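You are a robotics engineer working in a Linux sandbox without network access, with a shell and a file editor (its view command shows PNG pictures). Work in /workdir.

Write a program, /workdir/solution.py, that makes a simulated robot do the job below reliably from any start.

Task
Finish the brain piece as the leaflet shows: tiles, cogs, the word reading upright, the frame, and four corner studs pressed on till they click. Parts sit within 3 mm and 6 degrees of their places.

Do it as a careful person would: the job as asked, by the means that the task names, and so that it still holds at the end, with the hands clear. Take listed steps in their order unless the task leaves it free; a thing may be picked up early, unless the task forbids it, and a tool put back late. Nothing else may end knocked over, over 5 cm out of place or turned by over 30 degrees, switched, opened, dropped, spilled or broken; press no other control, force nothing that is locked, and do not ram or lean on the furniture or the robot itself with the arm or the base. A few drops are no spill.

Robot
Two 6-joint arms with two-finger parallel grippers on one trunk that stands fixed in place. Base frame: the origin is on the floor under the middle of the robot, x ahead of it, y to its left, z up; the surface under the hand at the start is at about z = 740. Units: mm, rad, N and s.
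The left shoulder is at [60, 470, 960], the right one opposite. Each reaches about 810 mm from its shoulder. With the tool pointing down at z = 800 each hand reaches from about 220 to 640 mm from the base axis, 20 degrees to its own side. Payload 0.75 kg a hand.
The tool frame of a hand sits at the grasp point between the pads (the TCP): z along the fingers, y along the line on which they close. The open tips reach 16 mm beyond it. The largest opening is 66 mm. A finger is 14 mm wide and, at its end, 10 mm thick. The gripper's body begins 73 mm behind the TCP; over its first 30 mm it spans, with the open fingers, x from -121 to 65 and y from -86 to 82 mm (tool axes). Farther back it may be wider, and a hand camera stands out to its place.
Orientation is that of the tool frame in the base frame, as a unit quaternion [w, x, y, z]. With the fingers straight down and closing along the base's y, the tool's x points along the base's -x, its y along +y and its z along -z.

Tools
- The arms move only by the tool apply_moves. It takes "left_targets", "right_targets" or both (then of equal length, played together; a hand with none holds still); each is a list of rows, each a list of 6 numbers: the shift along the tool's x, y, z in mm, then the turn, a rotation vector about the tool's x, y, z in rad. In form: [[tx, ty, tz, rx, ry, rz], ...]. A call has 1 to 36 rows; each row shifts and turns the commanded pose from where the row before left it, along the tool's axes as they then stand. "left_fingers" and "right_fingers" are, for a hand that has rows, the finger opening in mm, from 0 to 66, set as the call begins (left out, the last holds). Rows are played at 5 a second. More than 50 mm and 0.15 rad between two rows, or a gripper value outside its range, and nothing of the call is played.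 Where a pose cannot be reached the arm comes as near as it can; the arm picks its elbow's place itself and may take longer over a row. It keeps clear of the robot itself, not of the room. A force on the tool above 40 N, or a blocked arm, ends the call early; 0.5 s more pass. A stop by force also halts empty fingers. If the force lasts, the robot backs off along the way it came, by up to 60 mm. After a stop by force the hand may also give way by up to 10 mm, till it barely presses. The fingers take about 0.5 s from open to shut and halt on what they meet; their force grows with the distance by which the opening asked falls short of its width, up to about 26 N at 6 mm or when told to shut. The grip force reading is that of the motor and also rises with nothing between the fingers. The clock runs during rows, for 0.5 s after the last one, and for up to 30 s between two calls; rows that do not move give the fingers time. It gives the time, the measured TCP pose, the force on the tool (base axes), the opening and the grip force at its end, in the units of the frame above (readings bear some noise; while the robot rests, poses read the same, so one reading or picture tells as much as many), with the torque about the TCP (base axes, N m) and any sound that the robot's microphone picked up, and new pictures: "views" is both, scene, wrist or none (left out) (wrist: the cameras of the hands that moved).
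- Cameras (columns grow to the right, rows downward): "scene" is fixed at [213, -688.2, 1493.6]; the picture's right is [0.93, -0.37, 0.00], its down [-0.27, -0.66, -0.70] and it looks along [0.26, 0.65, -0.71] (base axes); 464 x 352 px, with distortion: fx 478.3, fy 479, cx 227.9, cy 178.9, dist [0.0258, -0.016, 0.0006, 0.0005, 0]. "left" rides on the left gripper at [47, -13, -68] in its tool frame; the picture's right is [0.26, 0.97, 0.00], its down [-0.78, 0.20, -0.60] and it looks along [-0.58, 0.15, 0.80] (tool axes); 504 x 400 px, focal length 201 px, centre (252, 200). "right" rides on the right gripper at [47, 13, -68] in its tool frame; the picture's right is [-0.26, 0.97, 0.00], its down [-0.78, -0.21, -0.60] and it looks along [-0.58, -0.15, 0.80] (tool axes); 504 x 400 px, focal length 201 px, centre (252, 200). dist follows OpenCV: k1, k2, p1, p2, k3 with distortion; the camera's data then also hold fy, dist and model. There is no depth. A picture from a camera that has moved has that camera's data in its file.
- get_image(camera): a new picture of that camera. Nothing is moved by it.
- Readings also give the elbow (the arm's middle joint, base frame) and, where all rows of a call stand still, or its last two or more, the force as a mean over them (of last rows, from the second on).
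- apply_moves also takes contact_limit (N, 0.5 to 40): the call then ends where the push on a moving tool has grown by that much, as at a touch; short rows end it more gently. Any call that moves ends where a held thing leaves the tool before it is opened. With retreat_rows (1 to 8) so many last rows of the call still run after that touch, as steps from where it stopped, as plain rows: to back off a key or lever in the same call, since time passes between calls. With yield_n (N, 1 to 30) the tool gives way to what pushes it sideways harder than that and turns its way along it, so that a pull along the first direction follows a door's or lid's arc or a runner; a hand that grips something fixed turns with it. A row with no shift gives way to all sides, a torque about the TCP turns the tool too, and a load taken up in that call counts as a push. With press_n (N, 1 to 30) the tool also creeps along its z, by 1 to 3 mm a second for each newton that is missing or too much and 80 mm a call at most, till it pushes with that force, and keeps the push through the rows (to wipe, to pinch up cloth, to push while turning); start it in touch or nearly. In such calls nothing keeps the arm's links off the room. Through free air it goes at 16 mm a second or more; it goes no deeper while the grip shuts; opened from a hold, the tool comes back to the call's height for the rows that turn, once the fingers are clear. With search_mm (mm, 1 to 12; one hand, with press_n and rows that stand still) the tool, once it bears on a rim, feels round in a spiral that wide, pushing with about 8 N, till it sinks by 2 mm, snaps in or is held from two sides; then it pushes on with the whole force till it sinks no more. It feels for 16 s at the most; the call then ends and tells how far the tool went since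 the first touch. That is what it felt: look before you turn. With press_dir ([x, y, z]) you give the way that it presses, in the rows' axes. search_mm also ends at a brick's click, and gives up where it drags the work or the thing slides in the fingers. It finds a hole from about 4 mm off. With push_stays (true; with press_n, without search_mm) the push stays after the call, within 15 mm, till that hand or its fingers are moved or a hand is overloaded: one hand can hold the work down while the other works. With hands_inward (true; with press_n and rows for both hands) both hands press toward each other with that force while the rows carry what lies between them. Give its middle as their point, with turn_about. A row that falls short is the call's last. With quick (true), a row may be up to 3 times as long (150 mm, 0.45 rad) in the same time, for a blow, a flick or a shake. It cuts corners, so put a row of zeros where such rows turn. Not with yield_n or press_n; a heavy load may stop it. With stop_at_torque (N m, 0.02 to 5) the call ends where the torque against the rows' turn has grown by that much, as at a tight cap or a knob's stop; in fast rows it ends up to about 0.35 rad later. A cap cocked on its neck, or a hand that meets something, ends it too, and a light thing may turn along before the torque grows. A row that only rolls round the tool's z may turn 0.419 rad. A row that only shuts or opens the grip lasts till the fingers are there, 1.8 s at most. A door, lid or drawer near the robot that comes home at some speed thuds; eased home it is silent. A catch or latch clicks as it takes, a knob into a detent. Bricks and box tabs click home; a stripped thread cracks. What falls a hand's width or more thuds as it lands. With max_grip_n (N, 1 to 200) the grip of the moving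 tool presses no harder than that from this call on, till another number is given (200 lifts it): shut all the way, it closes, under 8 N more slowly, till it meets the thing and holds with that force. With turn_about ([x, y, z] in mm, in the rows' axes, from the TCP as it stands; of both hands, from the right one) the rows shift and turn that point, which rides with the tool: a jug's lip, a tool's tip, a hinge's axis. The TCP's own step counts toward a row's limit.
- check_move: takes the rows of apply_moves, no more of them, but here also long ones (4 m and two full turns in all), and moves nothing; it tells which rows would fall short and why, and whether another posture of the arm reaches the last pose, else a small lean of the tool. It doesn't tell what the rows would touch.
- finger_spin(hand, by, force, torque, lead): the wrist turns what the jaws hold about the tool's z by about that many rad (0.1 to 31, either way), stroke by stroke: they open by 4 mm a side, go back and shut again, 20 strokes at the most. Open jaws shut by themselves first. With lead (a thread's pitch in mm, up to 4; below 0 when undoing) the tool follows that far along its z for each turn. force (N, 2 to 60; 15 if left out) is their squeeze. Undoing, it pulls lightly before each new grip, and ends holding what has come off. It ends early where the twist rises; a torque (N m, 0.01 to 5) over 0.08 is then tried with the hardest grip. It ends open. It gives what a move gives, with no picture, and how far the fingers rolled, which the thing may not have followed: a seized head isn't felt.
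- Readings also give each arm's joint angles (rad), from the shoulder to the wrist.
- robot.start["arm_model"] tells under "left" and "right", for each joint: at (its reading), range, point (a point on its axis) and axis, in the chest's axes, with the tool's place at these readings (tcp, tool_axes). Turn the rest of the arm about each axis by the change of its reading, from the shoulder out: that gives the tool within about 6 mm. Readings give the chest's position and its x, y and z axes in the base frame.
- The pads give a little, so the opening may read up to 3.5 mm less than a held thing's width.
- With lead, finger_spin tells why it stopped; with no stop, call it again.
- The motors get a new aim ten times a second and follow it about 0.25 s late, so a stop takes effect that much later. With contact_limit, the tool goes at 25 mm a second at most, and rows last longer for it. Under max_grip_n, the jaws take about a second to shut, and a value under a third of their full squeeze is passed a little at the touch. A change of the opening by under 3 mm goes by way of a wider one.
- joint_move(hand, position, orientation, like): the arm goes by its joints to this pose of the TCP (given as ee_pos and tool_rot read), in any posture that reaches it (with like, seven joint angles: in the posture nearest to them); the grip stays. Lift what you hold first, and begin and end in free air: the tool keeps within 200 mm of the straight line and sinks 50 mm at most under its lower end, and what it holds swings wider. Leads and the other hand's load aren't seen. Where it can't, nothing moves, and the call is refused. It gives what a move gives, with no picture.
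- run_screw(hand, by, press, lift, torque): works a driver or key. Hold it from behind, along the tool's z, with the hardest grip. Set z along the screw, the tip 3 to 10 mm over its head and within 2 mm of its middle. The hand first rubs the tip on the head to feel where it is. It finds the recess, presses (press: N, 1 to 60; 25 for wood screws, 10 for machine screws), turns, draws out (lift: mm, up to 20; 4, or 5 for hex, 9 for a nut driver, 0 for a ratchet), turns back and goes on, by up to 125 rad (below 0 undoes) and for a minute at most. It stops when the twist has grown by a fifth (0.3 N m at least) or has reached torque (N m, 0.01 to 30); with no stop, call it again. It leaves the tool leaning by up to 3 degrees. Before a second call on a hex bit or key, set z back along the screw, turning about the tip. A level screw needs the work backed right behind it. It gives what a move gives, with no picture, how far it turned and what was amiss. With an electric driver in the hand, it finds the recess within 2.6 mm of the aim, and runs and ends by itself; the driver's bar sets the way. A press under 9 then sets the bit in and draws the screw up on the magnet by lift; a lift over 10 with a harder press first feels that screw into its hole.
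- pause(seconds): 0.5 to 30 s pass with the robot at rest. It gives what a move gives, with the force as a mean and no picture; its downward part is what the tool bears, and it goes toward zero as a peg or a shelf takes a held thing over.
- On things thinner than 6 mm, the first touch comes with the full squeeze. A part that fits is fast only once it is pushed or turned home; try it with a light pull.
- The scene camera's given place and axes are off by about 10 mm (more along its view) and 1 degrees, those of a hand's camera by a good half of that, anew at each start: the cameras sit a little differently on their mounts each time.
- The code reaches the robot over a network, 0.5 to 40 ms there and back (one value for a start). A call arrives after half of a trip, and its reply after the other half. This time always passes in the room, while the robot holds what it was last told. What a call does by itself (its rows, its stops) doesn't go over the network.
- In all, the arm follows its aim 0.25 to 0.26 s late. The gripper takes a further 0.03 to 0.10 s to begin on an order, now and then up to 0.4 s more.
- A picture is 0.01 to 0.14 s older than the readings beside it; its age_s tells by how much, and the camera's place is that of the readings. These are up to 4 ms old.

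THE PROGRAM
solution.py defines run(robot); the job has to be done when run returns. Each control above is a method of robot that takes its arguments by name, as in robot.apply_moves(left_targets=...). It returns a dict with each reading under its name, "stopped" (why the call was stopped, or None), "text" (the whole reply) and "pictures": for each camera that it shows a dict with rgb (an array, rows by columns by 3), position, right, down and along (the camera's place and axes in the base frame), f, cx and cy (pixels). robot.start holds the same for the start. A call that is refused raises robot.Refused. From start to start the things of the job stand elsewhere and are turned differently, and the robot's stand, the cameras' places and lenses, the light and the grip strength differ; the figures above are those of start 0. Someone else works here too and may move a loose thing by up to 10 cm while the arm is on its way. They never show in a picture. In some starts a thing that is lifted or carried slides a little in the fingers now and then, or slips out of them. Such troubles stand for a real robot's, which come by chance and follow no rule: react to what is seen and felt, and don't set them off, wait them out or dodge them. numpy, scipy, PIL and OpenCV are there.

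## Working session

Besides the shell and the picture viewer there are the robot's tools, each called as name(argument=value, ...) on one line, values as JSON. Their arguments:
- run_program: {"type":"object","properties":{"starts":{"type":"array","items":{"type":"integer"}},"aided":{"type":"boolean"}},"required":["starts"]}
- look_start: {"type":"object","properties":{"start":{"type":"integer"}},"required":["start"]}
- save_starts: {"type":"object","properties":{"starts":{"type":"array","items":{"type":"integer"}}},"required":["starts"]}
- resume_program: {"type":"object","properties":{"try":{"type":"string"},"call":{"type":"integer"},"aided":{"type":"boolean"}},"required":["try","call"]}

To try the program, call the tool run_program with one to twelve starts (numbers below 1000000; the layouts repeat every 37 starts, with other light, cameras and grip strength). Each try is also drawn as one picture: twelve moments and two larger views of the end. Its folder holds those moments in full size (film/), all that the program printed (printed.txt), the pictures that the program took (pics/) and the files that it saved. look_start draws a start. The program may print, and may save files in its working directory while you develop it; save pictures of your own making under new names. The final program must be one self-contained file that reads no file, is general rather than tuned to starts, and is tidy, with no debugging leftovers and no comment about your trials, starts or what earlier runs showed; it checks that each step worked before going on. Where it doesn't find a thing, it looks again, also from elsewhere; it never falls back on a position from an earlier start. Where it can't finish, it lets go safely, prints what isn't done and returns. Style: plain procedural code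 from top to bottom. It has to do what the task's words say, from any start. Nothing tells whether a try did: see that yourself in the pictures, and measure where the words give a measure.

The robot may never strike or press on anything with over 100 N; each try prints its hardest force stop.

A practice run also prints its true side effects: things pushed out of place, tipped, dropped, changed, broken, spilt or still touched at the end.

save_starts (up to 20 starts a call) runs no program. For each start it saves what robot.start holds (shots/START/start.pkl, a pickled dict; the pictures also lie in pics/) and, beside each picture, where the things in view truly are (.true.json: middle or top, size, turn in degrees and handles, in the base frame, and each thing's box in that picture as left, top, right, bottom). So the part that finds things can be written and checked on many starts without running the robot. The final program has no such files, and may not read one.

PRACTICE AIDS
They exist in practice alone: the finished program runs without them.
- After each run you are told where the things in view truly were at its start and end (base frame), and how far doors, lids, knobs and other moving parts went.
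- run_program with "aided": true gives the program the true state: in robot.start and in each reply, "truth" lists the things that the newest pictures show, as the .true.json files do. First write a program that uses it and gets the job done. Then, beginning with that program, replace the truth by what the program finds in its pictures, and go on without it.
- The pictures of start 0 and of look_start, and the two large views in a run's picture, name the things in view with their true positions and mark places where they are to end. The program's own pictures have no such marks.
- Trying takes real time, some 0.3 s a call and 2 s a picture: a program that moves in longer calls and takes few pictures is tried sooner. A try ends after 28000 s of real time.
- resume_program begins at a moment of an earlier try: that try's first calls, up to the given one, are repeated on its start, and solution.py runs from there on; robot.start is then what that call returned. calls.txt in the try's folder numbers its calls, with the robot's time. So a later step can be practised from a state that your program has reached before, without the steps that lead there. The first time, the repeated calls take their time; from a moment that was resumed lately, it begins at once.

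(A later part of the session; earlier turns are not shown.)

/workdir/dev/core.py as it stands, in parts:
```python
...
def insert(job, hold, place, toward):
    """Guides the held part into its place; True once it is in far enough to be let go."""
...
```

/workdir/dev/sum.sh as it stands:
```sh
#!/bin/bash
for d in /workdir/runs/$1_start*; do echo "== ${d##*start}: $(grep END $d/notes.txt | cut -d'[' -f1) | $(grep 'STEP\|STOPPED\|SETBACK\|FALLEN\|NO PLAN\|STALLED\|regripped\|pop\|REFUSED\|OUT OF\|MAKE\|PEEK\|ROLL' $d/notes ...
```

run_program(starts=[93,92,113,114,115,117,118,119,120,121,123,124], aided=true)

```text
start 93: the program ran to its end; ended at 867 s after 578 calls; force stops 0; side effects: none; picture: runs/028_start93/film.png
truly, at the start (base frame, mm): mounted brain panel middle [502.0, -50.0, 764.0], turned -90.0 degrees; teal flower tile middle [351.0, 144.0, 748.0], turned 58.0 degrees; red flower tile middle [454.0, -197.0, 754.0], turned 50.0 degrees; large cog middle [574.0, 129.0, 750.0], turned 83.0 degrees; small cog middle [380.0, -223.0, 750.0], turned 98.0 degrees; word block middle [470.0, 114.0, 753.0], turned -123.0 degrees; teal frame bar middle [522.0, 245.0, 755.0], turned 0.0 degrees; red frame bar middle [589.0, -373.0, 755.0], turned -97.0 degrees; teal frame bar middle [568.0, 301.0, 755.0], turned -171.0 degrees; red frame bar middle [726.0, -363.0, 754.0], turned -26.0 degrees; corner stud middle [681.0, 201.0, 754.0], turned 156.0 degrees; corner stud middle [385.0, 82.0, 754.0], turned -131.0 degrees; corner stud middle [367.0, -328.0, 748.0], turned -68.0 degrees; corner stud middle [488.0, -314.0, 754.0], turned 118.0 degrees; gray project board middle [542.0, -50.0, 743.0], turned -90.0 degrees
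truly, at the end (base frame, mm): mounted brain panel middle [515.0, -51.0, 764.0], turned -90.0 degrees; teal flower tile middle [558.0, -88.0, 761.0], turned 1.0 degrees; red flower tile middle [492.0, -92.0, 761.0], turned 0.0 degrees; large cog middle [467.0, -5.0, 765.0], turned 91.0 degrees; small cog middle [510.0, 4.0, 765.0], turned -9.0 degrees; word block middle [458.0, -73.0, 758.0], turned -90.0 degrees; teal frame bar middle [514.0, 37.0, 765.0], turned -180.0 degrees; red frame bar middle [427.0, -51.0, 765.0], turned -90.0 degrees; teal frame bar middle [515.0, -139.0, 765.0], turned 0.0 degrees; red frame bar middle [604.0, -50.0, 765.0], turned 91.0 degrees; corner stud middle [603.0, 38.0, 782.0], turned 142.0 degrees; corner stud middle [427.0, 36.0, 782.0], turned -130.0 degrees; corner stud middle [604.0, -138.0, 782.0], turned 158.0 degrees; corner stud middle [428.0, -140.0, 782.0], turned 148.0 degrees; gray project board middle [542.0, -50.0, 743.0], turned -90.0 degrees

start 92: the program ran to its end; ended at 872 s after 573 calls; force stops 0; side effects: none; picture: runs/028_start92/film.png
truly, at the start (base frame, mm): mounted brain panel middle [393.0, 25.0, 764.0], turned 179.0 degrees; teal flower tile middle [333.0, 155.0, 754.0], turned -32.0 degrees; red flower tile middle [296.0, -267.0, 748.0], turned -18.0 degrees; large cog middle [510.0, 349.0, 748.0], turned -81.0 degrees; small cog middle [326.0, -128.0, 750.0], turned -140.0 degrees; word block middle [577.0, -108.0, 753.0], turned 95.0 degrees; teal frame bar middle [497.0, 276.0, 755.0], turned 173.0 degrees; red frame bar middle [455.0, -382.0, 755.0], turned 8.0 degrees; teal frame bar middle [632.0, 152.0, 755.0], turned 87.0 degrees; red frame bar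 middle [610.0, -299.0, 755.0], turned -90.0 degrees; corner stud middle [564.0, 167.0, 754.0], turned -154.0 degrees; corner stud middle [609.0, -168.0, 754.0], turned 72.0 degrees; corner stud middle [363.0, -184.0, 754.0], turned -39.0 degrees; corner stud middle [407.0, -302.0, 754.0], turned -150.0 degrees; gray project board middle [488.0, -54.0, 743.0], turned -90.0 degrees
truly, at the end (base frame, mm): mounted brain panel middle [396.0, 26.0, 764.0], turned 179.0 degrees; teal flower tile middle [358.0, -15.0, 761.0], turned -91.0 degrees; red flower tile middle [356.0, 50.0, 761.0], turned -1.0 degrees; large cog middle [444.0, 72.0, 765.0], turned 180.0 degrees; small cog middle [451.0, 30.0, 765.0], turned 100.0 degrees; word block middle [374.0, 84.0, 758.0], turned 179.0 degrees; teal frame bar middle [308.0, 28.0, 765.0], turned 89.0 degrees; red frame bar middle [395.0, -62.0, 765.0], turned -1.0 degrees; teal frame bar middle [484.0, 26.0, 765.0], turned -91.0 degrees; red frame bar middle [397.0, 115.0, 765.0], turned -1.0 degrees; corner stud middle [485.0, 113.0, 782.0], turned -169.0 degrees; corner stud middle [483.0, -63.0, 782.0], turned 85.0 degrees; corner stud middle [309.0, 116.0, 782.0], turned 6.0 degrees; corner stud middle [307.0, -60.0, 782.0], turned -140.0 degrees; gray project board middle [488.0, -54.0, 743.0], turned -90.0 degrees

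start 113: the program ran to its end; ended at 969 s after 644 calls; force stops 0; side effects: none; picture: runs/028_start113/film.png
truly, at the start (base frame, mm): mounted brain panel middle [452.0, 50.0, 764.0], turned -90.0 degrees; teal flower tile middle [450.0, 225.0, 754.0], turned -161.0 degrees; red flower tile middle [299.0, -137.0, 748.0], turned -42.0 degrees; large cog middle [536.0, 275.0, 750.0], turned 44.0 degrees; small cog middle [362.0, -200.0, 750.0], turned -76.0 degrees; word block middle [613.0, 14.0, 753.0], turned 31.0 degrees; teal frame bar middle [304.0, 201.0, 749.0], turned -88.0 degrees; red frame bar middle [544.0, -182.0, 755.0], turned -90.0 degrees; teal frame bar middle [489.0, 398.0, 755.0], turned 0.0 degrees; red frame bar middle [662.0, -271.0, 754.0], turned -116.0 degrees; corner stud middle [438.0, 284.0, 754.0], turned 49.0 degrees; corner stud middle [621.0, 340.0, 754.0], turned -7.0 degrees; corner stud middle [450.0, -177.0, 754.0], turned -20.0 degrees; corner stud middle [504.0, -119.0, 754.0], turned 127.0 degrees; gray project board middle [492.0, 50.0, 743.0], turned -90.0 degrees
truly, at the end (base frame, mm): mounted brain panel middle [454.0, 53.0, 764.0], turned -90.0 degrees; teal flower tile middle [497.0, 15.0, 761.0], turned 1.0 degrees; red flower tile middle [430.0, 12.0, 761.0], turned 0.0 degrees; large cog middle [407.0, 99.0, 765.0], turned 39.0 degrees; small cog middle [450.0, 108.0, 765.0], turned 70.0 degrees; word block middle [396.0, 31.0, 758.0], turned -90.0 degrees; teal frame bar middle [454.0, 141.0, 765.0], turned 180.0 degrees; red frame bar middle [366.0, 52.0, 765.0], turned -90.0 degrees; teal frame bar middle [454.0, -36.0, 765.0], turned 0.0 degrees; red frame bar middle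 [543.0, 53.0, 765.0], turned -90.0 degrees; corner stud middle [366.0, 141.0, 782.0], turned 33.0 degrees; corner stud middle [542.0, 141.0, 782.0], turned -20.0 degrees; corner stud middle [542.0, -35.0, 782.0], turned -4.0 degrees; corner stud middle [366.0, -35.0, 782.0], turned 128.0 degrees; gray project board middle [492.0, 50.0, 743.0], turned -90.0 degrees

start 114: the program ran to its end; ended at 1172 s after 768 calls; force stops 0; side effects: none; picture: runs/028_start114/film.png
truly, at the start (base frame, mm): mounted brain panel middle [462.0, -8.0, 764.0], turned 164.0 degrees; teal flower tile middle [474.0, 437.0, 754.0], turned 146.0 degrees; red flower tile middle [549.0, -205.0, 754.0], turned 6.0 degrees; large cog middle [363.0, 227.0, 750.0], turned 142.0 degrees; small cog middle [392.0, -171.0, 750.0], turned 123.0 degrees; word block middle [721.0, -243.0, 747.0], turned 132.0 degrees; teal frame bar middle [535.0, 305.0, 755.0], turned -174.0 degrees; red frame bar middle [419.0, -254.0, 755.0], turned -10.0 degrees; teal frame bar middle [477.0, 376.0, 755.0], turned -169.0 degrees; red frame bar middle [615.0, -195.0, 755.0], turned -90.0 degrees; corner stud middle [626.0, 224.0, 754.0], turned 75.0 degrees; corner stud middle [541.0, 483.0, 749.0], turned -165.0 degrees; corner stud middle [298.0, 69.0, 748.0], turned 45.0 degrees; corner stud middle [622.0, -57.0, 754.0], turned 127.0 degrees; gray project board middle [492.0, 50.0, 743.0], turned -90.0 degrees; brain piece leaflet middle [762.0, 50.0, 873.0], turned -90.0 degrees
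truly, at the end (base frame, mm): mounted brain panel middle [464.0, -11.0, 764.0], turned 164.0 degrees; teal flower tile middle [416.0, -42.0, 761.0], turned 165.0 degrees; red flower tile middle [431.0, 23.0, 761.0], turned 74.0 degrees; large cog middle [522.0, 22.0, 765.0], turned 109.0 degrees; small cog middle [518.0, -21.0, 765.0], turned 123.0 degrees; word block middle [459.0, 51.0, 758.0], turned 164.0 degrees; teal frame bar middle [549.0, -34.0, 765.0], turned 74.0 degrees; red frame bar middle [440.0, -96.0, 765.0], turned -16.0 degrees; teal frame bar middle [379.0, 13.0, 765.0], turned 74.0 degrees; red frame bar middle [487.0, 75.0, 765.0], turned -16.0 degrees; corner stud middle [403.0, 98.0, 782.0], turned 75.0 degrees; corner stud middle [355.0, -72.0, 782.0], turned 101.0 degrees; corner stud middle [525.0, -119.0, 782.0], turned 15.0 degrees; corner stud middle [572.0, 51.0, 782.0], turned -31.0 degrees; gray project board middle [492.0, 50.0, 743.0], turned -90.0 degrees; brain piece leaflet middle [762.0, 50.0, 873.0], turned -90.0 degrees
The right arm was stopped: stopped in row 4 (right hand): the held thing left the tool; the commanded pose is now the measured one

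start 115: the program ran to its end; ended at 876 s after 556 calls; force stops 0; side effects: none; picture: runs/028_start115/film.png
truly, at the start (base frame, mm): mounted brain panel middle [446.0, 19.0, 764.0], turned -90.0 degrees; teal flower tile middle [415.0, 496.0, 748.0], turned -173.0 degrees; red flower tile middle [503.0, -145.0, 754.0], turned -83.0 degrees; large cog middle [386.0, 210.0, 750.0], turned -157.0 degrees; small cog middle [315.0, -145.0, 748.0], turned -13.0 degrees; word block middle [381.0, -133.0, 753.0], turned 175.0 degrees; teal frame bar middle [466.0, 314.0, 755.0], turned 0.0 degrees; red frame bar middle [544.0, -282.0, 755.0], turned 75.0 degrees; teal frame bar middle [382.0, 363.0, 755.0], turned 174.0 degrees; red frame bar middle [684.0, -275.0, 753.0], turned -142.0 degrees; corner stud middle [483.0, 488.0, 748.0], turned -19.0 degrees; corner stud middle [319.0, -224.0, 751.0], turned 16.0 degrees; corner stud middle [457.0, -318.0, 754.0], turned -13.0 degrees; gray project board middle [486.0, 19.0, 743.0], turned -90.0 degrees
truly, at the end (base frame, mm): mounted brain panel middle [451.0, 17.0, 764.0], turned -89.0 degrees; teal flower tile middle [495.0, -19.0, 761.0], turned -89.0 degrees; red flower tile middle [429.0, -24.0, 761.0], turned 1.0 degrees; large cog middle [403.0, 63.0, 765.0], turned -140.0 degrees; small cog middle [446.0, 72.0, 765.0], turned -129.0 degrees; word block middle [394.0, -6.0, 758.0], turned -89.0 degrees; teal frame bar middle [449.0, 105.0, 765.0], turned -179.0 degrees; red frame bar middle [363.0, 16.0, 765.0], turned 91.0 degrees; teal frame bar middle [454.0, -71.0, 765.0], turned 1.0 degrees; red frame bar middle [540.0, 19.0, 765.0], turned -89.0 degrees; corner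 stud middle [361.0, 103.0, 782.0], turned -74.0 degrees; corner stud middle [537.0, 107.0, 782.0], turned -62.0 degrees; corner stud middle [365.0, -73.0, 782.0], turned 62.0 degrees; corner stud middle [541.0, -69.0, 782.0], turned 20.0 degrees; gray project board middle [486.0, 19.0, 743.0], turned -90.0 degrees

start 117: the program ran to its end; ended at 1007 s after 661 calls; force stops 3, the hardest at 40 N; side effects: none; picture: runs/028_start117/film.png
truly, at the start (base frame, mm): mounted brain panel middle [452.0, -50.0, 764.0], turned -90.0 degrees; teal flower tile middle [413.0, 382.0, 748.0], turned -169.0 degrees; red flower tile middle [310.0, 96.0, 748.0], turned -78.0 degrees; large cog middle [532.0, 155.0, 750.0], turned -179.0 degrees; small cog middle [668.0, -395.0, 744.0], turned 76.0 degrees; word block middle [732.0, -352.0, 747.0], turned 129.0 degrees; teal frame bar middle [472.0, 245.0, 755.0], turned 0.0 degrees; red frame bar middle [554.0, -321.0, 755.0], turned 97.0 degrees; teal frame bar middle [472.0, 300.0, 755.0], turned 0.0 degrees; red frame bar middle [615.0, -295.0, 755.0], turned -90.0 degrees; corner stud middle [321.0, 37.0, 748.0], turned -51.0 degrees; corner stud middle [407.0, 143.0, 754.0], turned -99.0 degrees; corner stud middle [532.0, -183.0, 754.0], turned -20.0 degrees; corner stud middle [299.0, -20.0, 748.0], turned 174.0 degrees; gray project board middle [492.0, -50.0, 743.0], turned -90.0 degrees; brain piece leaflet middle [767.0, -66.0, 873.0], turned -91.0 degrees
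truly, at the end (base frame, mm): mounted brain panel middle [463.0, -45.0, 764.0], turned -88.0 degrees; teal flower tile middle [507.0, -81.0, 761.0], turned 92.0 degrees; red flower tile middle [441.0, -86.0, 761.0], turned -88.0 degrees; large cog middle [414.0, 0.0, 765.0], turned -164.0 degrees; small cog middle [456.0, 10.0, 765.0], turned 152.0 degrees; word block middle [406.0, -69.0, 758.0], turned -88.0 degrees; teal frame bar middle [459.0, 44.0, 765.0], turned -178.0 degrees; red frame bar middle [374.0, -48.0, 765.0], turned 92.0 degrees; teal frame bar middle [466.0, -133.0, 765.0], turned -178.0 degrees; red frame bar middle [550.0, -41.0, 765.0], turned -88.0 degrees; corner stud middle [371.0, 39.0, 782.0], turned -124.0 degrees; corner stud middle [547.0, 47.0, 782.0], turned -102.0 degrees; corner stud middle [554.0, -129.0, 782.0], turned -19.0 degrees; corner stud middle [378.0, -136.0, 782.0], turned 162.0 degrees; gray project board middle [492.0, -50.0, 743.0], turned -90.0 degrees; brain piece leaflet middle [767.0, -66.0, 873.0], turned -91.0 degrees
The right arm was stopped: stopped in row 5 (right hand): the force on the tool passed its limit at 40 N (the readings are from after the stop); the commanded pose is now the measured one
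The right arm was stopped: stopped in row 5 (right hand): the force on the tool passed its limit at 40 N (the readings are from after the stop); the commanded pose is now the measured one
The right arm was stopped: stopped in row 5 (right hand): the force on the tool passed its limit at 40 N (the readings are from after the stop); the commanded pose is now the measured one

start 118: the program ran to its end; ended at 786 s after 534 calls; force stops 0; side effects: none; picture: runs/028_start118/film.png
truly, at the start (base frame, mm): mounted brain panel middle [459.0, -57.0, 764.0], turned 77.0 degrees; teal flower tile middle [302.0, 80.0, 748.0], turned 58.0 degrees; red flower tile middle [297.0, -257.0, 748.0], turned 113.0 degrees; large cog middle [574.0, 109.0, 750.0], turned 153.0 degrees; small cog middle [345.0, -309.0, 750.0], turned 103.0 degrees; word block middle [608.0, -82.0, 753.0], turned 81.0 degrees; teal frame bar middle [401.0, 360.0, 749.0], turned 1.0 degrees; red frame bar middle [557.0, -295.0, 755.0], turned -90.0 degrees; teal frame bar middle [414.0, 252.0, 755.0], turned -14.0 degrees; red frame bar middle [615.0, -295.0, 755.0], turned -90.0 degrees; corner stud middle [381.0, 90.0, 754.0], turned 29.0 degrees; corner stud middle [612.0, -21.0, 754.0], turned 66.0 degrees; corner stud middle [417.0, -306.0, 754.0], turned 88.0 degrees; corner stud middle [373.0, -228.0, 754.0], turned -124.0 degrees; gray project board middle [492.0, -50.0, 743.0], turned -90.0 degrees; brain piece leaflet middle [762.0, -50.0, 873.0], turned -90.0 degrees
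truly, at the end (base frame, mm): mounted brain panel middle [457.0, -58.0, 764.0], turned 77.0 degrees; teal flower tile middle [424.0, -12.0, 761.0], turned 77.0 degrees; red flower tile middle [489.0, -24.0, 761.0], turned -13.0 degrees; large cog middle [492.0, -115.0, 765.0], turned 102.0 degrees; small cog middle [448.0, -112.0, 765.0], turned 117.0 degrees; word block middle [520.0, -50.0, 758.0], turned 77.0 degrees; teal frame bar middle [477.0, 28.0, 765.0], turned -14.0 degrees; red frame bar middle [543.0, -79.0, 765.0], turned -103.0 degrees; teal frame bar middle [437.0, -144.0, 765.0], turned 167.0 degrees; red frame bar middle [372.0, -37.0, 765.0], turned -104.0 degrees; corner stud middle [392.0, 48.0, 782.0], turned -1.0 degrees; corner stud middle [563.0, 7.0, 782.0], turned 68.0 degrees; corner stud middle [351.0, -123.0, 782.0], turned 104.0 degrees; corner stud middle [523.0, -164.0, 782.0], turned -123.0 degrees; gray project board middle [492.0, -50.0, 743.0], turned -90.0 degrees; brain piece leaflet middle [762.0, -50.0, 873.0], turned -90.0 degrees

start 119: the program ran to its end; ended at 858 s after 599 calls; force stops 0; side effects: none; picture: runs/028_start119/film.png
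truly, at the start (base frame, mm): mounted brain panel middle [400.0, 60.0, 764.0], turned -98.0 degrees; teal flower tile middle [625.0, 337.0, 754.0], turned 1.0 degrees; red flower tile middle [438.0, -207.0, 754.0], turned -178.0 degrees; large cog middle [423.0, 501.0, 744.0], turned -131.0 degrees; small cog middle [552.0, 197.0, 750.0], turned -151.0 degrees; word block middle [546.0, 282.0, 753.0], turned 121.0 degrees; teal frame bar middle [472.0, 345.0, 755.0], turned 0.0 degrees; red frame bar middle [552.0, -141.0, 755.0], turned 95.0 degrees; teal frame bar middle [472.0, 400.0, 755.0], turned 0.0 degrees; red frame bar middle [612.0, -101.0, 755.0], turned -85.0 degrees; corner stud middle [416.0, 242.0, 754.0], turned -73.0 degrees; corner stud middle [598.0, 273.0, 754.0], turned -10.0 degrees; corner stud middle [450.0, -274.0, 754.0], turned -78.0 degrees; corner stud middle [562.0, 69.0, 754.0], turned -127.0 degrees; gray project board middle [492.0, 50.0, 743.0], turned -90.0 degrees
truly, at the end (base frame, mm): mounted brain panel middle [401.0, 60.0, 764.0], turned -99.0 degrees; teal flower tile middle [437.0, 16.0, 761.0], turned -9.0 degrees; red flower tile middle [372.0, 23.0, 761.0], turned -99.0 degrees; large cog middle [362.0, 113.0, 765.0], turned -177.0 degrees; small cog middle [406.0, 115.0, 765.0], turned -180.0 degrees; word block middle [341.0, 48.0, 758.0], turned -99.0 degrees; teal frame bar middle [414.0, 147.0, 765.0], turned 171.0 degrees; red frame bar middle [313.0, 74.0, 765.0], turned 81.0 degrees; teal frame bar middle [387.0, -27.0, 765.0], turned -9.0 degrees; red frame bar middle [488.0, 46.0, 765.0], turned -99.0 degrees; corner stud middle [328.0, 160.0, 782.0], turned -96.0 degrees; corner stud middle [474.0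, -41.0, 782.0], turned -50.0 degrees; corner stud middle [300.0, -13.0, 782.0], turned -43.0 degrees; corner stud middle [501.0, 133.0, 782.0], turned -121.0 degrees; gray project board middle [492.0, 50.0, 743.0], turned -90.0 degrees

start 120: the program ran to its end; ended at 854 s after 579 calls; force stops 0; side effects: none; picture: runs/028_start120/film.png
truly, at the start (base frame, mm): mounted brain panel middle [452.0, 0.0, 764.0], turned -90.0 degrees; teal flower tile middle [461.0, 446.0, 748.0], turned 133.0 degrees; red flower tile middle [340.0, -131.0, 754.0], turned -87.0 degrees; large cog middle [535.0, 144.0, 750.0], turned -155.0 degrees; small cog middle [397.0, -180.0, 750.0], turned -94.0 degrees; word block middle [307.0, 107.0, 748.0], turned -99.0 degrees; teal frame bar middle [489.0, 280.0, 755.0], turned 176.0 degrees; red frame bar middle [529.0, -286.0, 755.0], turned -90.0 degrees; teal frame bar middle [443.0, 369.0, 755.0], turned -168.0 degrees; red frame bar middle [615.0, -245.0, 755.0], turned -90.0 degrees; corner stud middle [605.0, 110.0, 754.0], turned 19.0 degrees; corner stud middle [312.0, 171.0, 748.0], turned 81.0 degrees; corner stud middle [356.0, -303.0, 754.0], turned 38.0 degrees; corner stud middle [295.0, -218.0, 748.0], turned -144.0 degrees; gray project board middle [492.0, 0.0, 743.0], turned -90.0 degrees
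truly, at the end (base frame, mm): mounted brain panel middle [458.0, -6.0, 764.0], turned -92.0 degrees; teal flower tile middle [500.0, -45.0, 761.0], turned -92.0 degrees; red flower tile middle [433.0, -46.0, 761.0], turned -2.0 degrees; large cog middle [413.0, 43.0, 765.0], turned -144.0 degrees; small cog middle [456.0, 49.0, 765.0], turned -92.0 degrees; word block middle [400.0, -25.0, 758.0], turned -92.0 degrees; teal frame bar middle [462.0, 82.0, 765.0], turned -2.0 degrees; red frame bar middle [370.0, -2.0, 765.0], turned -92.0 degrees; teal frame bar middle [454.0, -95.0, 765.0], turned -2.0 degrees; red frame bar middle [547.0, -9.0, 765.0], turned -92.0 degrees; corner stud middle [550.0, 78.0, 782.0], turned 3.0 degrees; corner stud middle [374.0, 85.0, 782.0], turned 50.0 degrees; corner stud middle [543.0, -98.0, 782.0], turned 35.0 degrees; corner stud middle [367.0, -91.0, 782.0], turned -86.0 degrees; gray project board middle [492.0, 0.0, 743.0], turned -90.0 degrees

start 121: the program ran to its end; ended at 891 s after 576 calls; force stops 0; side effects: none; picture: runs/028_start121/film.png
truly, at the start (base frame, mm): mounted brain panel middle [353.0, -75.0, 764.0], turned 87.0 degrees; teal flower tile middle [444.0, 392.0, 748.0], turned -10.0 degrees; red flower tile middle [345.0, 64.0, 754.0], turned 122.0 degrees; large cog middle [521.0, 15.0, 750.0], turned -37.0 degrees; small cog middle [355.0, -362.0, 750.0], turned -90.0 degrees; word block middle [434.0, 191.0, 753.0], turned 173.0 degrees; teal frame bar middle [400.0, 237.0, 755.0], turned 1.0 degrees; red frame bar middle [493.0, -302.0, 755.0], turned -89.0 degrees; teal frame bar middle [399.0, 292.0, 755.0], turned 1.0 degrees; red frame bar middle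 [648.0, -323.0, 752.0], turned 164.0 degrees; corner stud middle [358.0, 361.0, 748.0], turned -160.0 degrees; corner stud middle [488.0, 86.0, 754.0], turned -45.0 degrees; corner stud middle [388.0, -228.0, 754.0], turned -149.0 degrees; corner stud middle [437.0, -398.0, 754.0], turned -71.0 degrees; gray project board middle [424.0, -58.0, 743.0], turned -89.0 degrees; brain piece leaflet middle [714.0, -33.0, 873.0], turned -91.0 degrees
truly, at the end (base frame, mm): mounted brain panel middle [353.0, -76.0, 764.0], turned 87.0 degrees; teal flower tile middle [312.0, -36.0, 761.0], turned -93.0 degrees; red flower tile middle [378.0, -36.0, 761.0], turned 87.0 degrees; large cog middle [398.0, -125.0, 765.0], turned -42.0 degrees; small cog middle [355.0, -130.0, 765.0], turned -73.0 degrees; word block middle [413.0, -57.0, 758.0], turned 87.0 degrees; teal frame bar middle [349.0, -164.0, 765.0], turned 177.0 degrees; red frame bar middle [442.0, -80.0, 765.0], turned -93.0 degrees; teal frame bar middle [358.0, 13.0, 765.0], turned -3.0 degrees; red frame bar middle [265.0, -70.0, 765.0], turned 87.0 degrees; corner stud middle [270.0, 17.0, 782.0], turned 133.0 degrees; corner stud middle [446.0, 8.0, 782.0], turned -49.0 degrees; corner stud middle [436.0, -168.0, 782.0], turned -138.0 degrees; gray project board middle [424.0, -58.0, 743.0], turned -89.0 degrees; brain piece leaflet middle [714.0, -33.0, 873.0], turned -91.0 degrees

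start 123: the program ran to its end; ended at 785 s after 533 calls; force stops 0; side effects: none; picture: runs/028_start123/film.png
truly, at the start (base frame, mm): mounted brain panel middle [402.0, 0.0, 764.0], turned -90.0 degrees; teal flower tile middle [590.0, 106.0, 754.0], turned 122.0 degrees; red flower tile middle [363.0, -177.0, 754.0], turned 168.0 degrees; large cog middle [444.0, 164.0, 750.0], turned -163.0 degrees; small cog middle [583.0, -43.0, 750.0], turned 103.0 degrees; word block middle [382.0, -241.0, 753.0], turned -78.0 degrees; teal frame bar middle [474.0, 409.0, 752.0], turned 6.0 degrees; red frame bar middle [507.0, -245.0, 755.0], turned -90.0 degrees; teal frame bar middle [505.0, 287.0, 755.0], turned -23.0 degrees; red frame bar middle [565.0, -245.0, 755.0], turned -90.0 degrees; corner stud middle [357.0, 135.0, 754.0], turned -146.0 degrees; corner stud middle [259.0, 3.0, 748.0], turned -88.0 degrees; corner stud middle [306.0, -152.0, 754.0], turned -71.0 degrees; corner stud middle [297.0, -220.0, 754.0], turned -145.0 degrees; gray project board middle [442.0, 0.0, 743.0], turned -90.0 degrees; brain piece leaflet middle [712.0, 0.0, 873.0], turned -90.0 degrees
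truly, at the end (base frame, mm): mounted brain panel middle [407.0, 5.0, 764.0], turned -89.0 degrees; teal flower tile middle [450.0, -32.0, 761.0], turned 91.0 degrees; red flower tile middle [384.0, -35.0, 761.0], turned -179.0 degrees; large cog middle [359.0, 51.0, 765.0], turned -166.0 degrees; small cog middle [402.0, 60.0, 765.0], turned 111.0 degrees; word block middle [350.0, -17.0, 758.0], turned -89.0 degrees; teal frame bar middle [408.0, -83.0, 765.0], turned -179.0 degrees; red frame bar middle [318.0, 3.0, 765.0], turned -89.0 degrees; teal frame bar middle [405.0, 94.0, 765.0], turned -179.0 degrees; red frame bar middle [495.0, 7.0, 765.0], turned -89.0 degrees; corner stud middle [317.0, 92.0, 782.0], turned -115.0 degrees; corner stud middle [493.0, 95.0, 782.0], turned -104.0 degrees; corner stud middle [321.0, -84.0, 782.0], turned -41.0 degrees; corner stud middle [496.0, -81.0, 782.0], turned -144.0 degrees; gray project board middle [442.0, 0.0, 743.0], turned -90.0 degrees; brain piece leaflet middle [712.0, 0.0, 873.0], turned -90.0 degrees

start 124: the program ran to its end; ended at 1123 s after 771 calls; force stops 0; side effects: none; picture: runs/028_start124/film.png
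truly, at the start (base frame, mm): mounted brain panel middle [452.0, -50.0, 764.0], turned -90.0 degrees; teal flower tile middle [333.0, 150.0, 754.0], turned 3.0 degrees; red flower tile middle [603.0, -45.0, 754.0], turned -42.0 degrees; large cog middle [518.0, 147.0, 750.0], turned -37.0 degrees; small cog middle [593.0, -119.0, 750.0], turned 4.0 degrees; word block middle [313.0, -137.0, 747.0], turned 103.0 degrees; teal frame bar middle [423.0, 241.0, 755.0], turned -4.0 degrees; red frame bar middle [436.0, -345.0, 755.0], turned 179.0 degrees; teal frame bar middle [512.0, 369.0, 753.0], turned 47.0 degrees; red frame bar middle [692.0, -325.0, 753.0], turned -12.0 degrees; corner stud middle [584.0, 117.0, 754.0], turned -162.0 degrees; corner stud middle [631.0, 92.0, 754.0], turned 88.0 degrees; corner stud middle [370.0, -283.0, 754.0], turned 85.0 degrees; corner stud middle [527.0, -203.0, 754.0], turned -72.0 degrees; gray project board middle [492.0, -50.0, 743.0], turned -90.0 degrees
truly, at the end (base frame, mm): mounted brain panel middle [458.0, -43.0, 764.0], turned -91.0 degrees; teal flower tile middle [500.0, -81.0, 761.0], turned -91.0 degrees; red flower tile middle [434.0, -83.0, 761.0], turned -91.0 degrees; large cog middle [411.0, 5.0, 765.0], turned -41.0 degrees; small cog middle [455.0, 13.0, 765.0], turned 30.0 degrees; word block middle [400.0, -75.0, 761.0], turned -90.0 degrees; teal frame bar middle [459.0, 45.0, 765.0], turned 179.0 degrees; red frame bar middle [369.0, -41.0, 765.0], turned -91.0 degrees; teal frame bar middle [456.0, -131.0, 765.0], turned 179.0 degrees; red frame bar middle [546.0, -44.0, 765.0], turned 89.0 degrees; corner stud middle [371.0, 46.0, 782.0], turned 164.0 degrees; corner stud middle [547.0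, 44.0, 782.0], turned 72.0 degrees; corner stud middle [368.0, -130.0, 782.0], turned 102.0 degrees; corner stud middle [544.0, -132.0, 782.0], turned -58.0 degrees; gray project board middle [493.0, -49.0, 743.0], turned -90.0 degrees
```

```bash
cd /workdir; dev/sum.sh 028; cat > dev/endcheck.py <<'E'
import pickle, sys, glob, numpy as np
def load(p):
    out=[]
    with open(p,'rb') as f:
        while True:
            try: out.append(pickle.load(f))
            except Exception: return out
G={'red flower tile':[(40.4,-24,761,0,90)],'teal flower tile':[(37.3,42.2,761,0,90)],'small cog':[(-55,-4,765,0,40)],'large cog':[(-47,-47,765,0,360/14)],'word block':[(22,-58,758,0,360)],
 'teal frame bar':[(u,0,765,90,180) for u in(-88,88)],'red frame bar':[(0,v,765,0,180) for v in(-88,88)],'corner stud':[(u,v,782,0,1e-3) for u in(-88,88) for v in(-88,88)]}
def errors(T):
    p=[t for t in T if 'panel' in t['name']]
    if not p: return {}
    p=p[0]; y=np.radians(p['yaw']); c,s=np.cos(y),np.sin(y); out={}
    for t in T:
        if t['name'] in G:
            d=np.array(t['centre'])-p['centre']; q=np.array([c*d[0]+s*d[1],-s*d[0]+c*d[1],t['centre'][2]])
            k=int(np.argmin([np.linalg.norm(q-g[:3]) for g in G[t['name']]])); g=G[t['name']][k]
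            out[t['name'],k]=(np.linalg.norm((q-g[:3])[:2]),q[2]-g[2],(t['yaw']-p['yaw']-g[3]+g[4]/2)%g[4]-g[4]/2,t.get('tilt',0))
    return out
if __name__=='__main__':
  for d in sorted(sum([glob.glob('runs/%s_start*'%a) for a in sys.argv[1:]],[])):
    E={}
    for n,a,r in load(d+'/log.pkl'):
        for k,e in errors(r.get('truth') or []).items():
            if e[0]<40 or not k[0].endswith(('bar','stud')): E[k]=e
    bad={k:np.round(e,1).tolist() for k,e in E.items() if e[0]>2.6 or abs(e[1])>1.1 or abs(e[2])>4 or e[3]>2}
    print(d[5:],len(E),bad)
E
python3 dev/endcheck.py 028 027 026; sed -n '/STEP 4/,/STEP 5/p' runs/028_start124/notes.txt | grep -v "lower\|travel" | cut -c1-200 | tail -40
```

```text
== 113: 644|968|1228 END 13  | [5]316:S1; 318:S2; 
== 114: 768|1172|1417 END 13  | [4]226:STALLED; 240:S1; 272:S2; [9]541:SLIP; 541:OUT OF REACH False; 541:FALLEN [627.86 -42.2; 541:S1; 543:S2; 565:S3; 
== 115: 556|876|1111 END 13  | [7]304:S1; 306:S2; 
== 117: 661|1007|1302 END 13  | [5]251:S1; 253:S2; [8]454:STOP; 459:STALLED; 470:STOP; 502:STOP; 
== 118: 534|786|991 END 13  | [5]245:STALLED; 
== 119: 599|858|1097 END 13  | [1]76:STALLED; 97:S1; 125:S2; [8]410:FALLEN [ 608.95 -103; 
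== 120: 579|854|1082 END 13  | [1]96:S1; 
== 121: 576|891|1116 END 13  | [6]292:S1; 294:S2; 
== 123: 533|785|1043 END 13  | 
== 124: 771|1123|1424 END 13  | 132:S1; [4]317:S1; 346:S2; 376:S3; 408:S4; 
== 92: 573|872|1126 END 13  | 
== 93: 578|868|1132 END 13  | 
026_start33 13 {('large cog', 0): [0.7, 0.0, 6.4, 0.0], ('small cog', 0): [0.1, 0.0, 13.0, 0.0]}
026_start34 13 {('large cog', 0): [0.0, 0.0, -7.6, 0.0], ('small cog', 0): [0.0, 0.0, -9.0, 0.0]}
026_start42 13 {('large cog', 0): [1.2, 0.0, 10.4, 0.0], ('small cog', 0): [1.1, 0.0, -16.0, 0.0]}
026_start50 13 {}
026_start51 13 {('large cog', 0): [0.0, 0.0, 8.7, 0.0], ('small cog', 0): [1.0, 0.0, -14.0, 0.0]}
026_start52 13 {('small cog', 0): [0.0, 0.0, -9.0, 0.0]}
026_start53 13 {('large cog', 0): [0.7, 0.0, 10.6, 0.0], ('small cog', 0): [0.9, 0.0, -18.0, 0.0]}
026_start54 13 {('large cog', 0): [1.2, 0.0, 6.3, 0.0]}
026_start55 13 {}
026_start56 13 {('large cog', 0): [0.0, 0.0, -6.0, 0.0], ('small cog', 0): [1.0, 0.0, 16.0, 0.0]}
026_start57 13 {('small cog', 0): [0.9, 0.0, -16.0, 0.0]}
026_start58 13 {('large cog', 0): [0.0, 0.0, -4.1, 0.0], ('small cog', 0): [0.0, 0.0, -11.0, 0.0]}
027_start101 13 {}
027_start108 13 {}
027_start74 13 {}
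027_start75 13 {}
027_start79 13 {}
027_start85 13 {}
027_start90 13 {}
027_start92 13 {}
027_start93 11 {('corner stud', 1): [4.2, 32.0, -0.0, 0.0]}
027_start96 13 {}
027_start97 13 {}
027_start98 13 {}
028_start113 13 {}
028_start114 13 {}
028_start115 13 {}
028_start117 13 {}
028_start118 13 {}
028_start119 13 {}
028_start120 13 {}
028_start121 13 {}
028_start123 13 {}
028_start124 13 {('word block', 0): [11.0, 3.0, 1.0, 6.0]}
028_start92 13 {}
028_start93 13 {}
372|565|739   held 0.85 n 42 w 14.8 [-0.08 -3.11 -0.09] [3.07 0.04 9.22]
372|565|739   close 0.92 n 71 [ 0.16 -0.    0.06]
372|565|739   left -7.9 tilt 3.2 [ 0.13  0.47 -9.57]
376|574|748   panel 0.92 n 645 [ 0.05 -0.31  0.04] [-0.05 -0.1   0.  ] [458.22 -44.25]
376|574|749   check 0.70 n 231 False lift 5.7 [ 2.27  0.17  1.85 -1.13 -6.96  0.15] [0.59 0.   0.67 0.68 0.7 ]
376|574|749   SETBACK 3
376|574|749   plan right final True gap 5 rough False tip 0 lean 2 5 reach 539 517 [400.03 -63.61 776.62]
377|577|752   hover 0.86 n 118 [-0.13 -1.45 -0.98] [ 0.06 -0.47  0.46]
378|579|754   hover 0.70 n 118 [-0.13 -0.52 -0.2 ] [-0.07 -0.61 -0.08]
386|585|761   closed w 14.8 of 16.0 [-0.15  0.7   0.85] 25.8
387|587|763   held 0.63 n 96 w 14.8 [-0.52  0.57  0.54] [ 1.13  0.22 -0.89]
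388|590|767   held 0.64 n 98 w 14.7 [ 0.14 -1.39  0.56] [-0.08 -0.29 -0.28]
388|590|767   panel 0.94 n 100 [0.47 0.44 0.03] [-0.02 -0.09  0.04] [458.66 -43.86]
389|593|770   held 0.61 n 100 w 14.7 [-0.14 -2.37 -0.19] [-0.13  0.07 -0.38]
389|593|770   panel 0.95 n 107 [0.07 0.11 0.2 ] [-0.09 -0.13  0.01] [458.64 -43.85]
390|596|773   held 0.65 n 100 w 14.7 [ 0.11 -0.52  0.12] [-0.06 -0.04 -0.4 ]
390|596|773   panel 0.96 n 98 [ 0.23 -0.02  0.03] [-0.08 -0.15 -0.01] [458.81 -44.03]
401|604|786   held 0.57 n 85 w 14.7 [-0.18  0.25 -0.68] [ 0.12  0.22 -0.26]
401|604|786   close 0.95 n 70 [-0.04  0.39  0.14]
401|604|786   left 4.7 tilt 0.5 [-1.33  0.24  4.41]
401|604|786     feel 0.8 0.012 [ 0.06  3.21  1.52 -1.23  5.08 12.28]
404|609|795   held 0.54 n 89 w 14.7 [-0.14  0.57 -0.37] [-0.21  0.09 -0.73]
404|609|795   close 0.95 n 73 [ 0.36  0.09 -0.19]
404|609|795   left 3.6 tilt 0.3 [-2.02  0.38  3.4 ]
408|619|806   panel 0.89 n 721 [-0.05 -0.24  0.04] [-0.1  -0.13 -0.01] [458.9  -44.02]
408|619|807   check 0.73 n 233 False lift 5.6 [ 1.81  0.37  2.37 -0.66 -6.01  0.05] [0.64 0.57 0.7  0.73 0.7 ]
408|619|807   SETBACK 4
408|619|807   plan right final True gap 5 rough False tip 0 lean 4 10 reach 522 503 [400.71 -64.84 777.22]
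409|622|811   hover 0.57 n 121 [-0.34 -0.14  0.01] [-0.04 -0.09  0.33]
410|624|813   hover 0.59 n 116 [ 0.27  0.3  -0.07] [-0.06 -0.06 -0.14]
419|631|821   closed w 15.0 of 16.0 [-0.94 -0.06 -0.07] 25.5
420|633|824   held 0.55 n 97 w 15.0 [-0.07 -1.67  0.41] [-0.86 -0.03  0.37]
421|636|828   held 0.60 n 128 w 15.0 [-0.25 -0.7   0.25] [-0.23 -0.06 -0.31]
421|636|828   panel 0.95 n 99 [-0.08  0.36  0.04] [-0.01 -0.09 -0.01] [458.82 -43.74]
433|645|841   held 0.64 n 89 w 15.0 [-0.24  1.19 -0.78] [ 0.37  0.37 -0.36]
433|645|841   close 0.94 n 69 [ 0.16 -0.1   0.13]
433|645|841   left 4.4 tilt 0.6 [-1.89  0.1   4.08]
437|655|851   panel 0.89 n 726 [-0.26 -0.35 -0.07] [-0.04 -0.02  0.01] [458.64 -44.21]
437|655|852   check 0.62 n 226 True lift 1.0 [-0.45  0.48  0.95 -0.05 -0.12  0.5 ] [0.62 0.47 0.65 0.63 0.63]
437|655|853 STEP 5 teal bar
```

```bash
cd /workdir; python3 dev/sn.py 028_start124 280 440 check,held 75 2 5; python3 - <<'E'
import sys; sys.path.insert(0,'dev')
from endcheck import *
L=load('runs/028_start124/log.pkl')
last=None
for i,(n,a,r) in enumerate(L[:440]):
    T=r.get('truth') or []
    e=errors(T).get(('word block',0))
    if e and i>225:
        p=[t for t in T if 'panel' in t['name']][0]; w=[t for t in T if 'word' in t['name']][0]
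        s='%s t%d'%((np.array(w['centre'])-p['centre']+[58.4,21,6]).round().astype(int).tolist(),w['tilt'])
        if s!=last: print(i+1,s,end=' | '); last=s
E
echo; sed -n '/STEP 4/,/STEP 5/p' runs/028_start124/notes.txt | grep  "inspect\|plan\|check\|left \|closed" | grep -v travel | cut -c1-170 | head -24
```

```text
31
227 [-83, -70, -11] t0 | 235 [-84, -71, -11] t0 | 289 [-90, -41, -11] t0 | 298 [-90, -41, -10] t0 | 299 [-88, -39, 30] t1 | 300 [-1, -30, 30] t5 | 301 [-1, -31, 25] t5 | 302 [-1, -31, 21] t5 | 303 [0, -28, 19] t5 | 304 [0, -29, 15] t5 | 305 [0, -28, 11] t5 | 306 [0, -29, 8] t5 | 307 [0, -28, 8] t5 | 308 [0, -28, 7] t4 | 309 [0, -28, 7] t2 | 310 [-1, -29, 5] t0 | 311 [-1, -29, 5] t3 | 312 [-1, -29, 5] t6 | 313 [-1, -29, 5] t7 | 314 [-1, -28, 5] t9 | 328 [1, -22, 43] t8 | 329 [0, -27, 32] t1 | 330 [0, -26, 31] t3 | 331 [-1, -27, 27] t2 | 332 [-1, -27, 24] t2 | 333 [-1, -28, 19] t2 | 334 [1, -25, 18] t3 | 335 [0, -26, 15] t3 | 336 [0, -26, 12] t3 | 337 [1, -25, 9] t3 | 338 [0, -26, 7] t2 | 339 [0, -26, 6] t1 | 340 [0, -26, 5] t0 | 341 [-1, -27, 5] t3 | 342 [-1, -27, 5] t4 | 343 [-1, -26, 5] t9 | 357 [0, -26, 5] t9 | 358 [-1, -25, 37] t8 | 359 [1, -22, 33] t2 | 360 [0, -23, 29] t2 | 361 [1, -23, 26] t2 | 362 [0, -23, 21] t1 | 363 [0, -23, 18] t1 | 364 [0, -23, 15] t1 | 365 [-1, -23, 11] t1 | 366 [-1, -23, 9] t1 | 367 [-1, -23, 7] t1 | 368 [0, -23, 6] t1 | 369 [0, -22, 5] t2 | 370 [0, -22, 5] t4 | 371 [0, -22, 4] t8 | 373 [0, -21, 4] t8 | 386 [1, -21, 4] t8 | 387 [0, -19, 37] t8 | 388 [0, -17, 33] t2 | 389 [0, -17, 32] t1 | 390 [1, -16, 33] t3 | 391 [0, -17, 29] t3 | 392 [0, -16, 26] t3 | 393 [1, -16, 23] t3 | 394 [0, -17, 18] t3 | 395 [0, -16, 16] t3 | 396 [-1, -17, 12] t3 | 397 [-1, -18, 9] t3 | 398 [-1, -17, 7] t3 | 399 [1, -15, 6] t3 | 400 [1, -15, 5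] t3 | 402 [1, -15, 4] t5 | 404 [0, -15, 4] t5 | 405 [0, -15, 4] t6 | 420 [1, -11, 37] t6 | 421 [0, -15, 33] t2 | 422 [-1, -16, 29] t2 | 423 [1, -13, 26] t2 | 424 [0, -14, 23] t2 | 425 [1, -13, 21] t2 | 426 [0, -14, 17] t2 | 427 [0, -16, 12] t3 | 428 [0, -16, 9] t3 | 429 [0, -16, 7] t3 | 430 [2, -13, 6] t2 | 431 [1, -13, 6] t2 | 432 [1, -12, 5] t2 | 433 [0, -12, 5] t3 | 434 [0, -12, 4] t6 | 
285|450|592 ASTRAY left [-4.15 25.05 -4.16  5.17  6.73 -8.81]
288|457|600   inspect word True 0.89 [ 316.46 -135.88  747.81] tilt 0 yaw 104 False
288|457|600   plan right final True gap 5 rough False tip 0 lean 0 0 reach 419 531 [400.21 -62.04 775.9 ]
298|471|613   closed w 15.0 of 16.0 [-0.33 -0.86  0.33] 25.4
313|491|640   left 2.6 tilt 2.9 [ 1.6  -0.55  1.15]
317|500|652   check 0.73 n 227 False lift 6.2 [  3.48  -0.47   0.5   -0.76 -10.62  -0.06] [0.53 0.73 0.73 0.66 0.6 ]
317|500|653   plan right final True gap 5 rough False tip 0 lean 6 5 reach 549 517 [400.21 -63.58 779.62]
327|512|667   closed w 14.9 of 16.0 [-0.32  0.08 -1.22] 26.2
342|530|692   left 4.2 tilt 2.2 [ 0.72 -0.19  3.05]
346|538|702   check 0.69 n 236 False lift 6.5 [  2.89  -0.28   0.9   -1.26 -10.32  -0.24] [0.45 0.68 0.67 0.69 0.53]
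346|538|702   plan right final True gap 5 rough False tip 0 lean 1 10 reach 535 503 [400.09 -64.97 780.22]
357|550|716   closed w 14.8 of 16.0 [1.24 0.62 0.48] 26.2
372|565|739   left -7.9 tilt 3.2 [ 0.13  0.47 -9.57]
376|574|749   check 0.70 n 231 False lift 5.7 [ 2.27  0.17  1.85 -1.13 -6.96  0.15] [0.59 0.   0.67 0.68 0.7 ]
376|574|749   plan right final True gap 5 rough False tip 0 lean 2 5 reach 539 517 [400.03 -63.61 776.62]
386|585|761   closed w 14.8 of 16.0 [-0.15  0.7   0.85] 25.8
401|604|786   left 4.7 tilt 0.5 [-1.33  0.24  4.41]
404|609|795   left 3.6 tilt 0.3 [-2.02  0.38  3.4 ]
408|619|807   check 0.73 n 233 False lift 5.6 [ 1.81  0.37  2.37 -0.66 -6.01  0.05] [0.64 0.57 0.7  0.73 0.7 ]
408|619|807   plan right final True gap 5 rough False tip 0 lean 4 10 reach 522 503 [400.71 -64.84 777.22]
419|631|821   closed w 15.0 of 16.0 [-0.94 -0.06 -0.07] 25.5
433|645|841   left 4.4 tilt 0.6 [-1.89  0.1   4.08]
437|655|852   check 0.62 n 226 True lift 1.0 [-0.45  0.48  0.95 -0.05 -0.12  0.5 ] [0.62 0.47 0.65 0.63 0.63]
```

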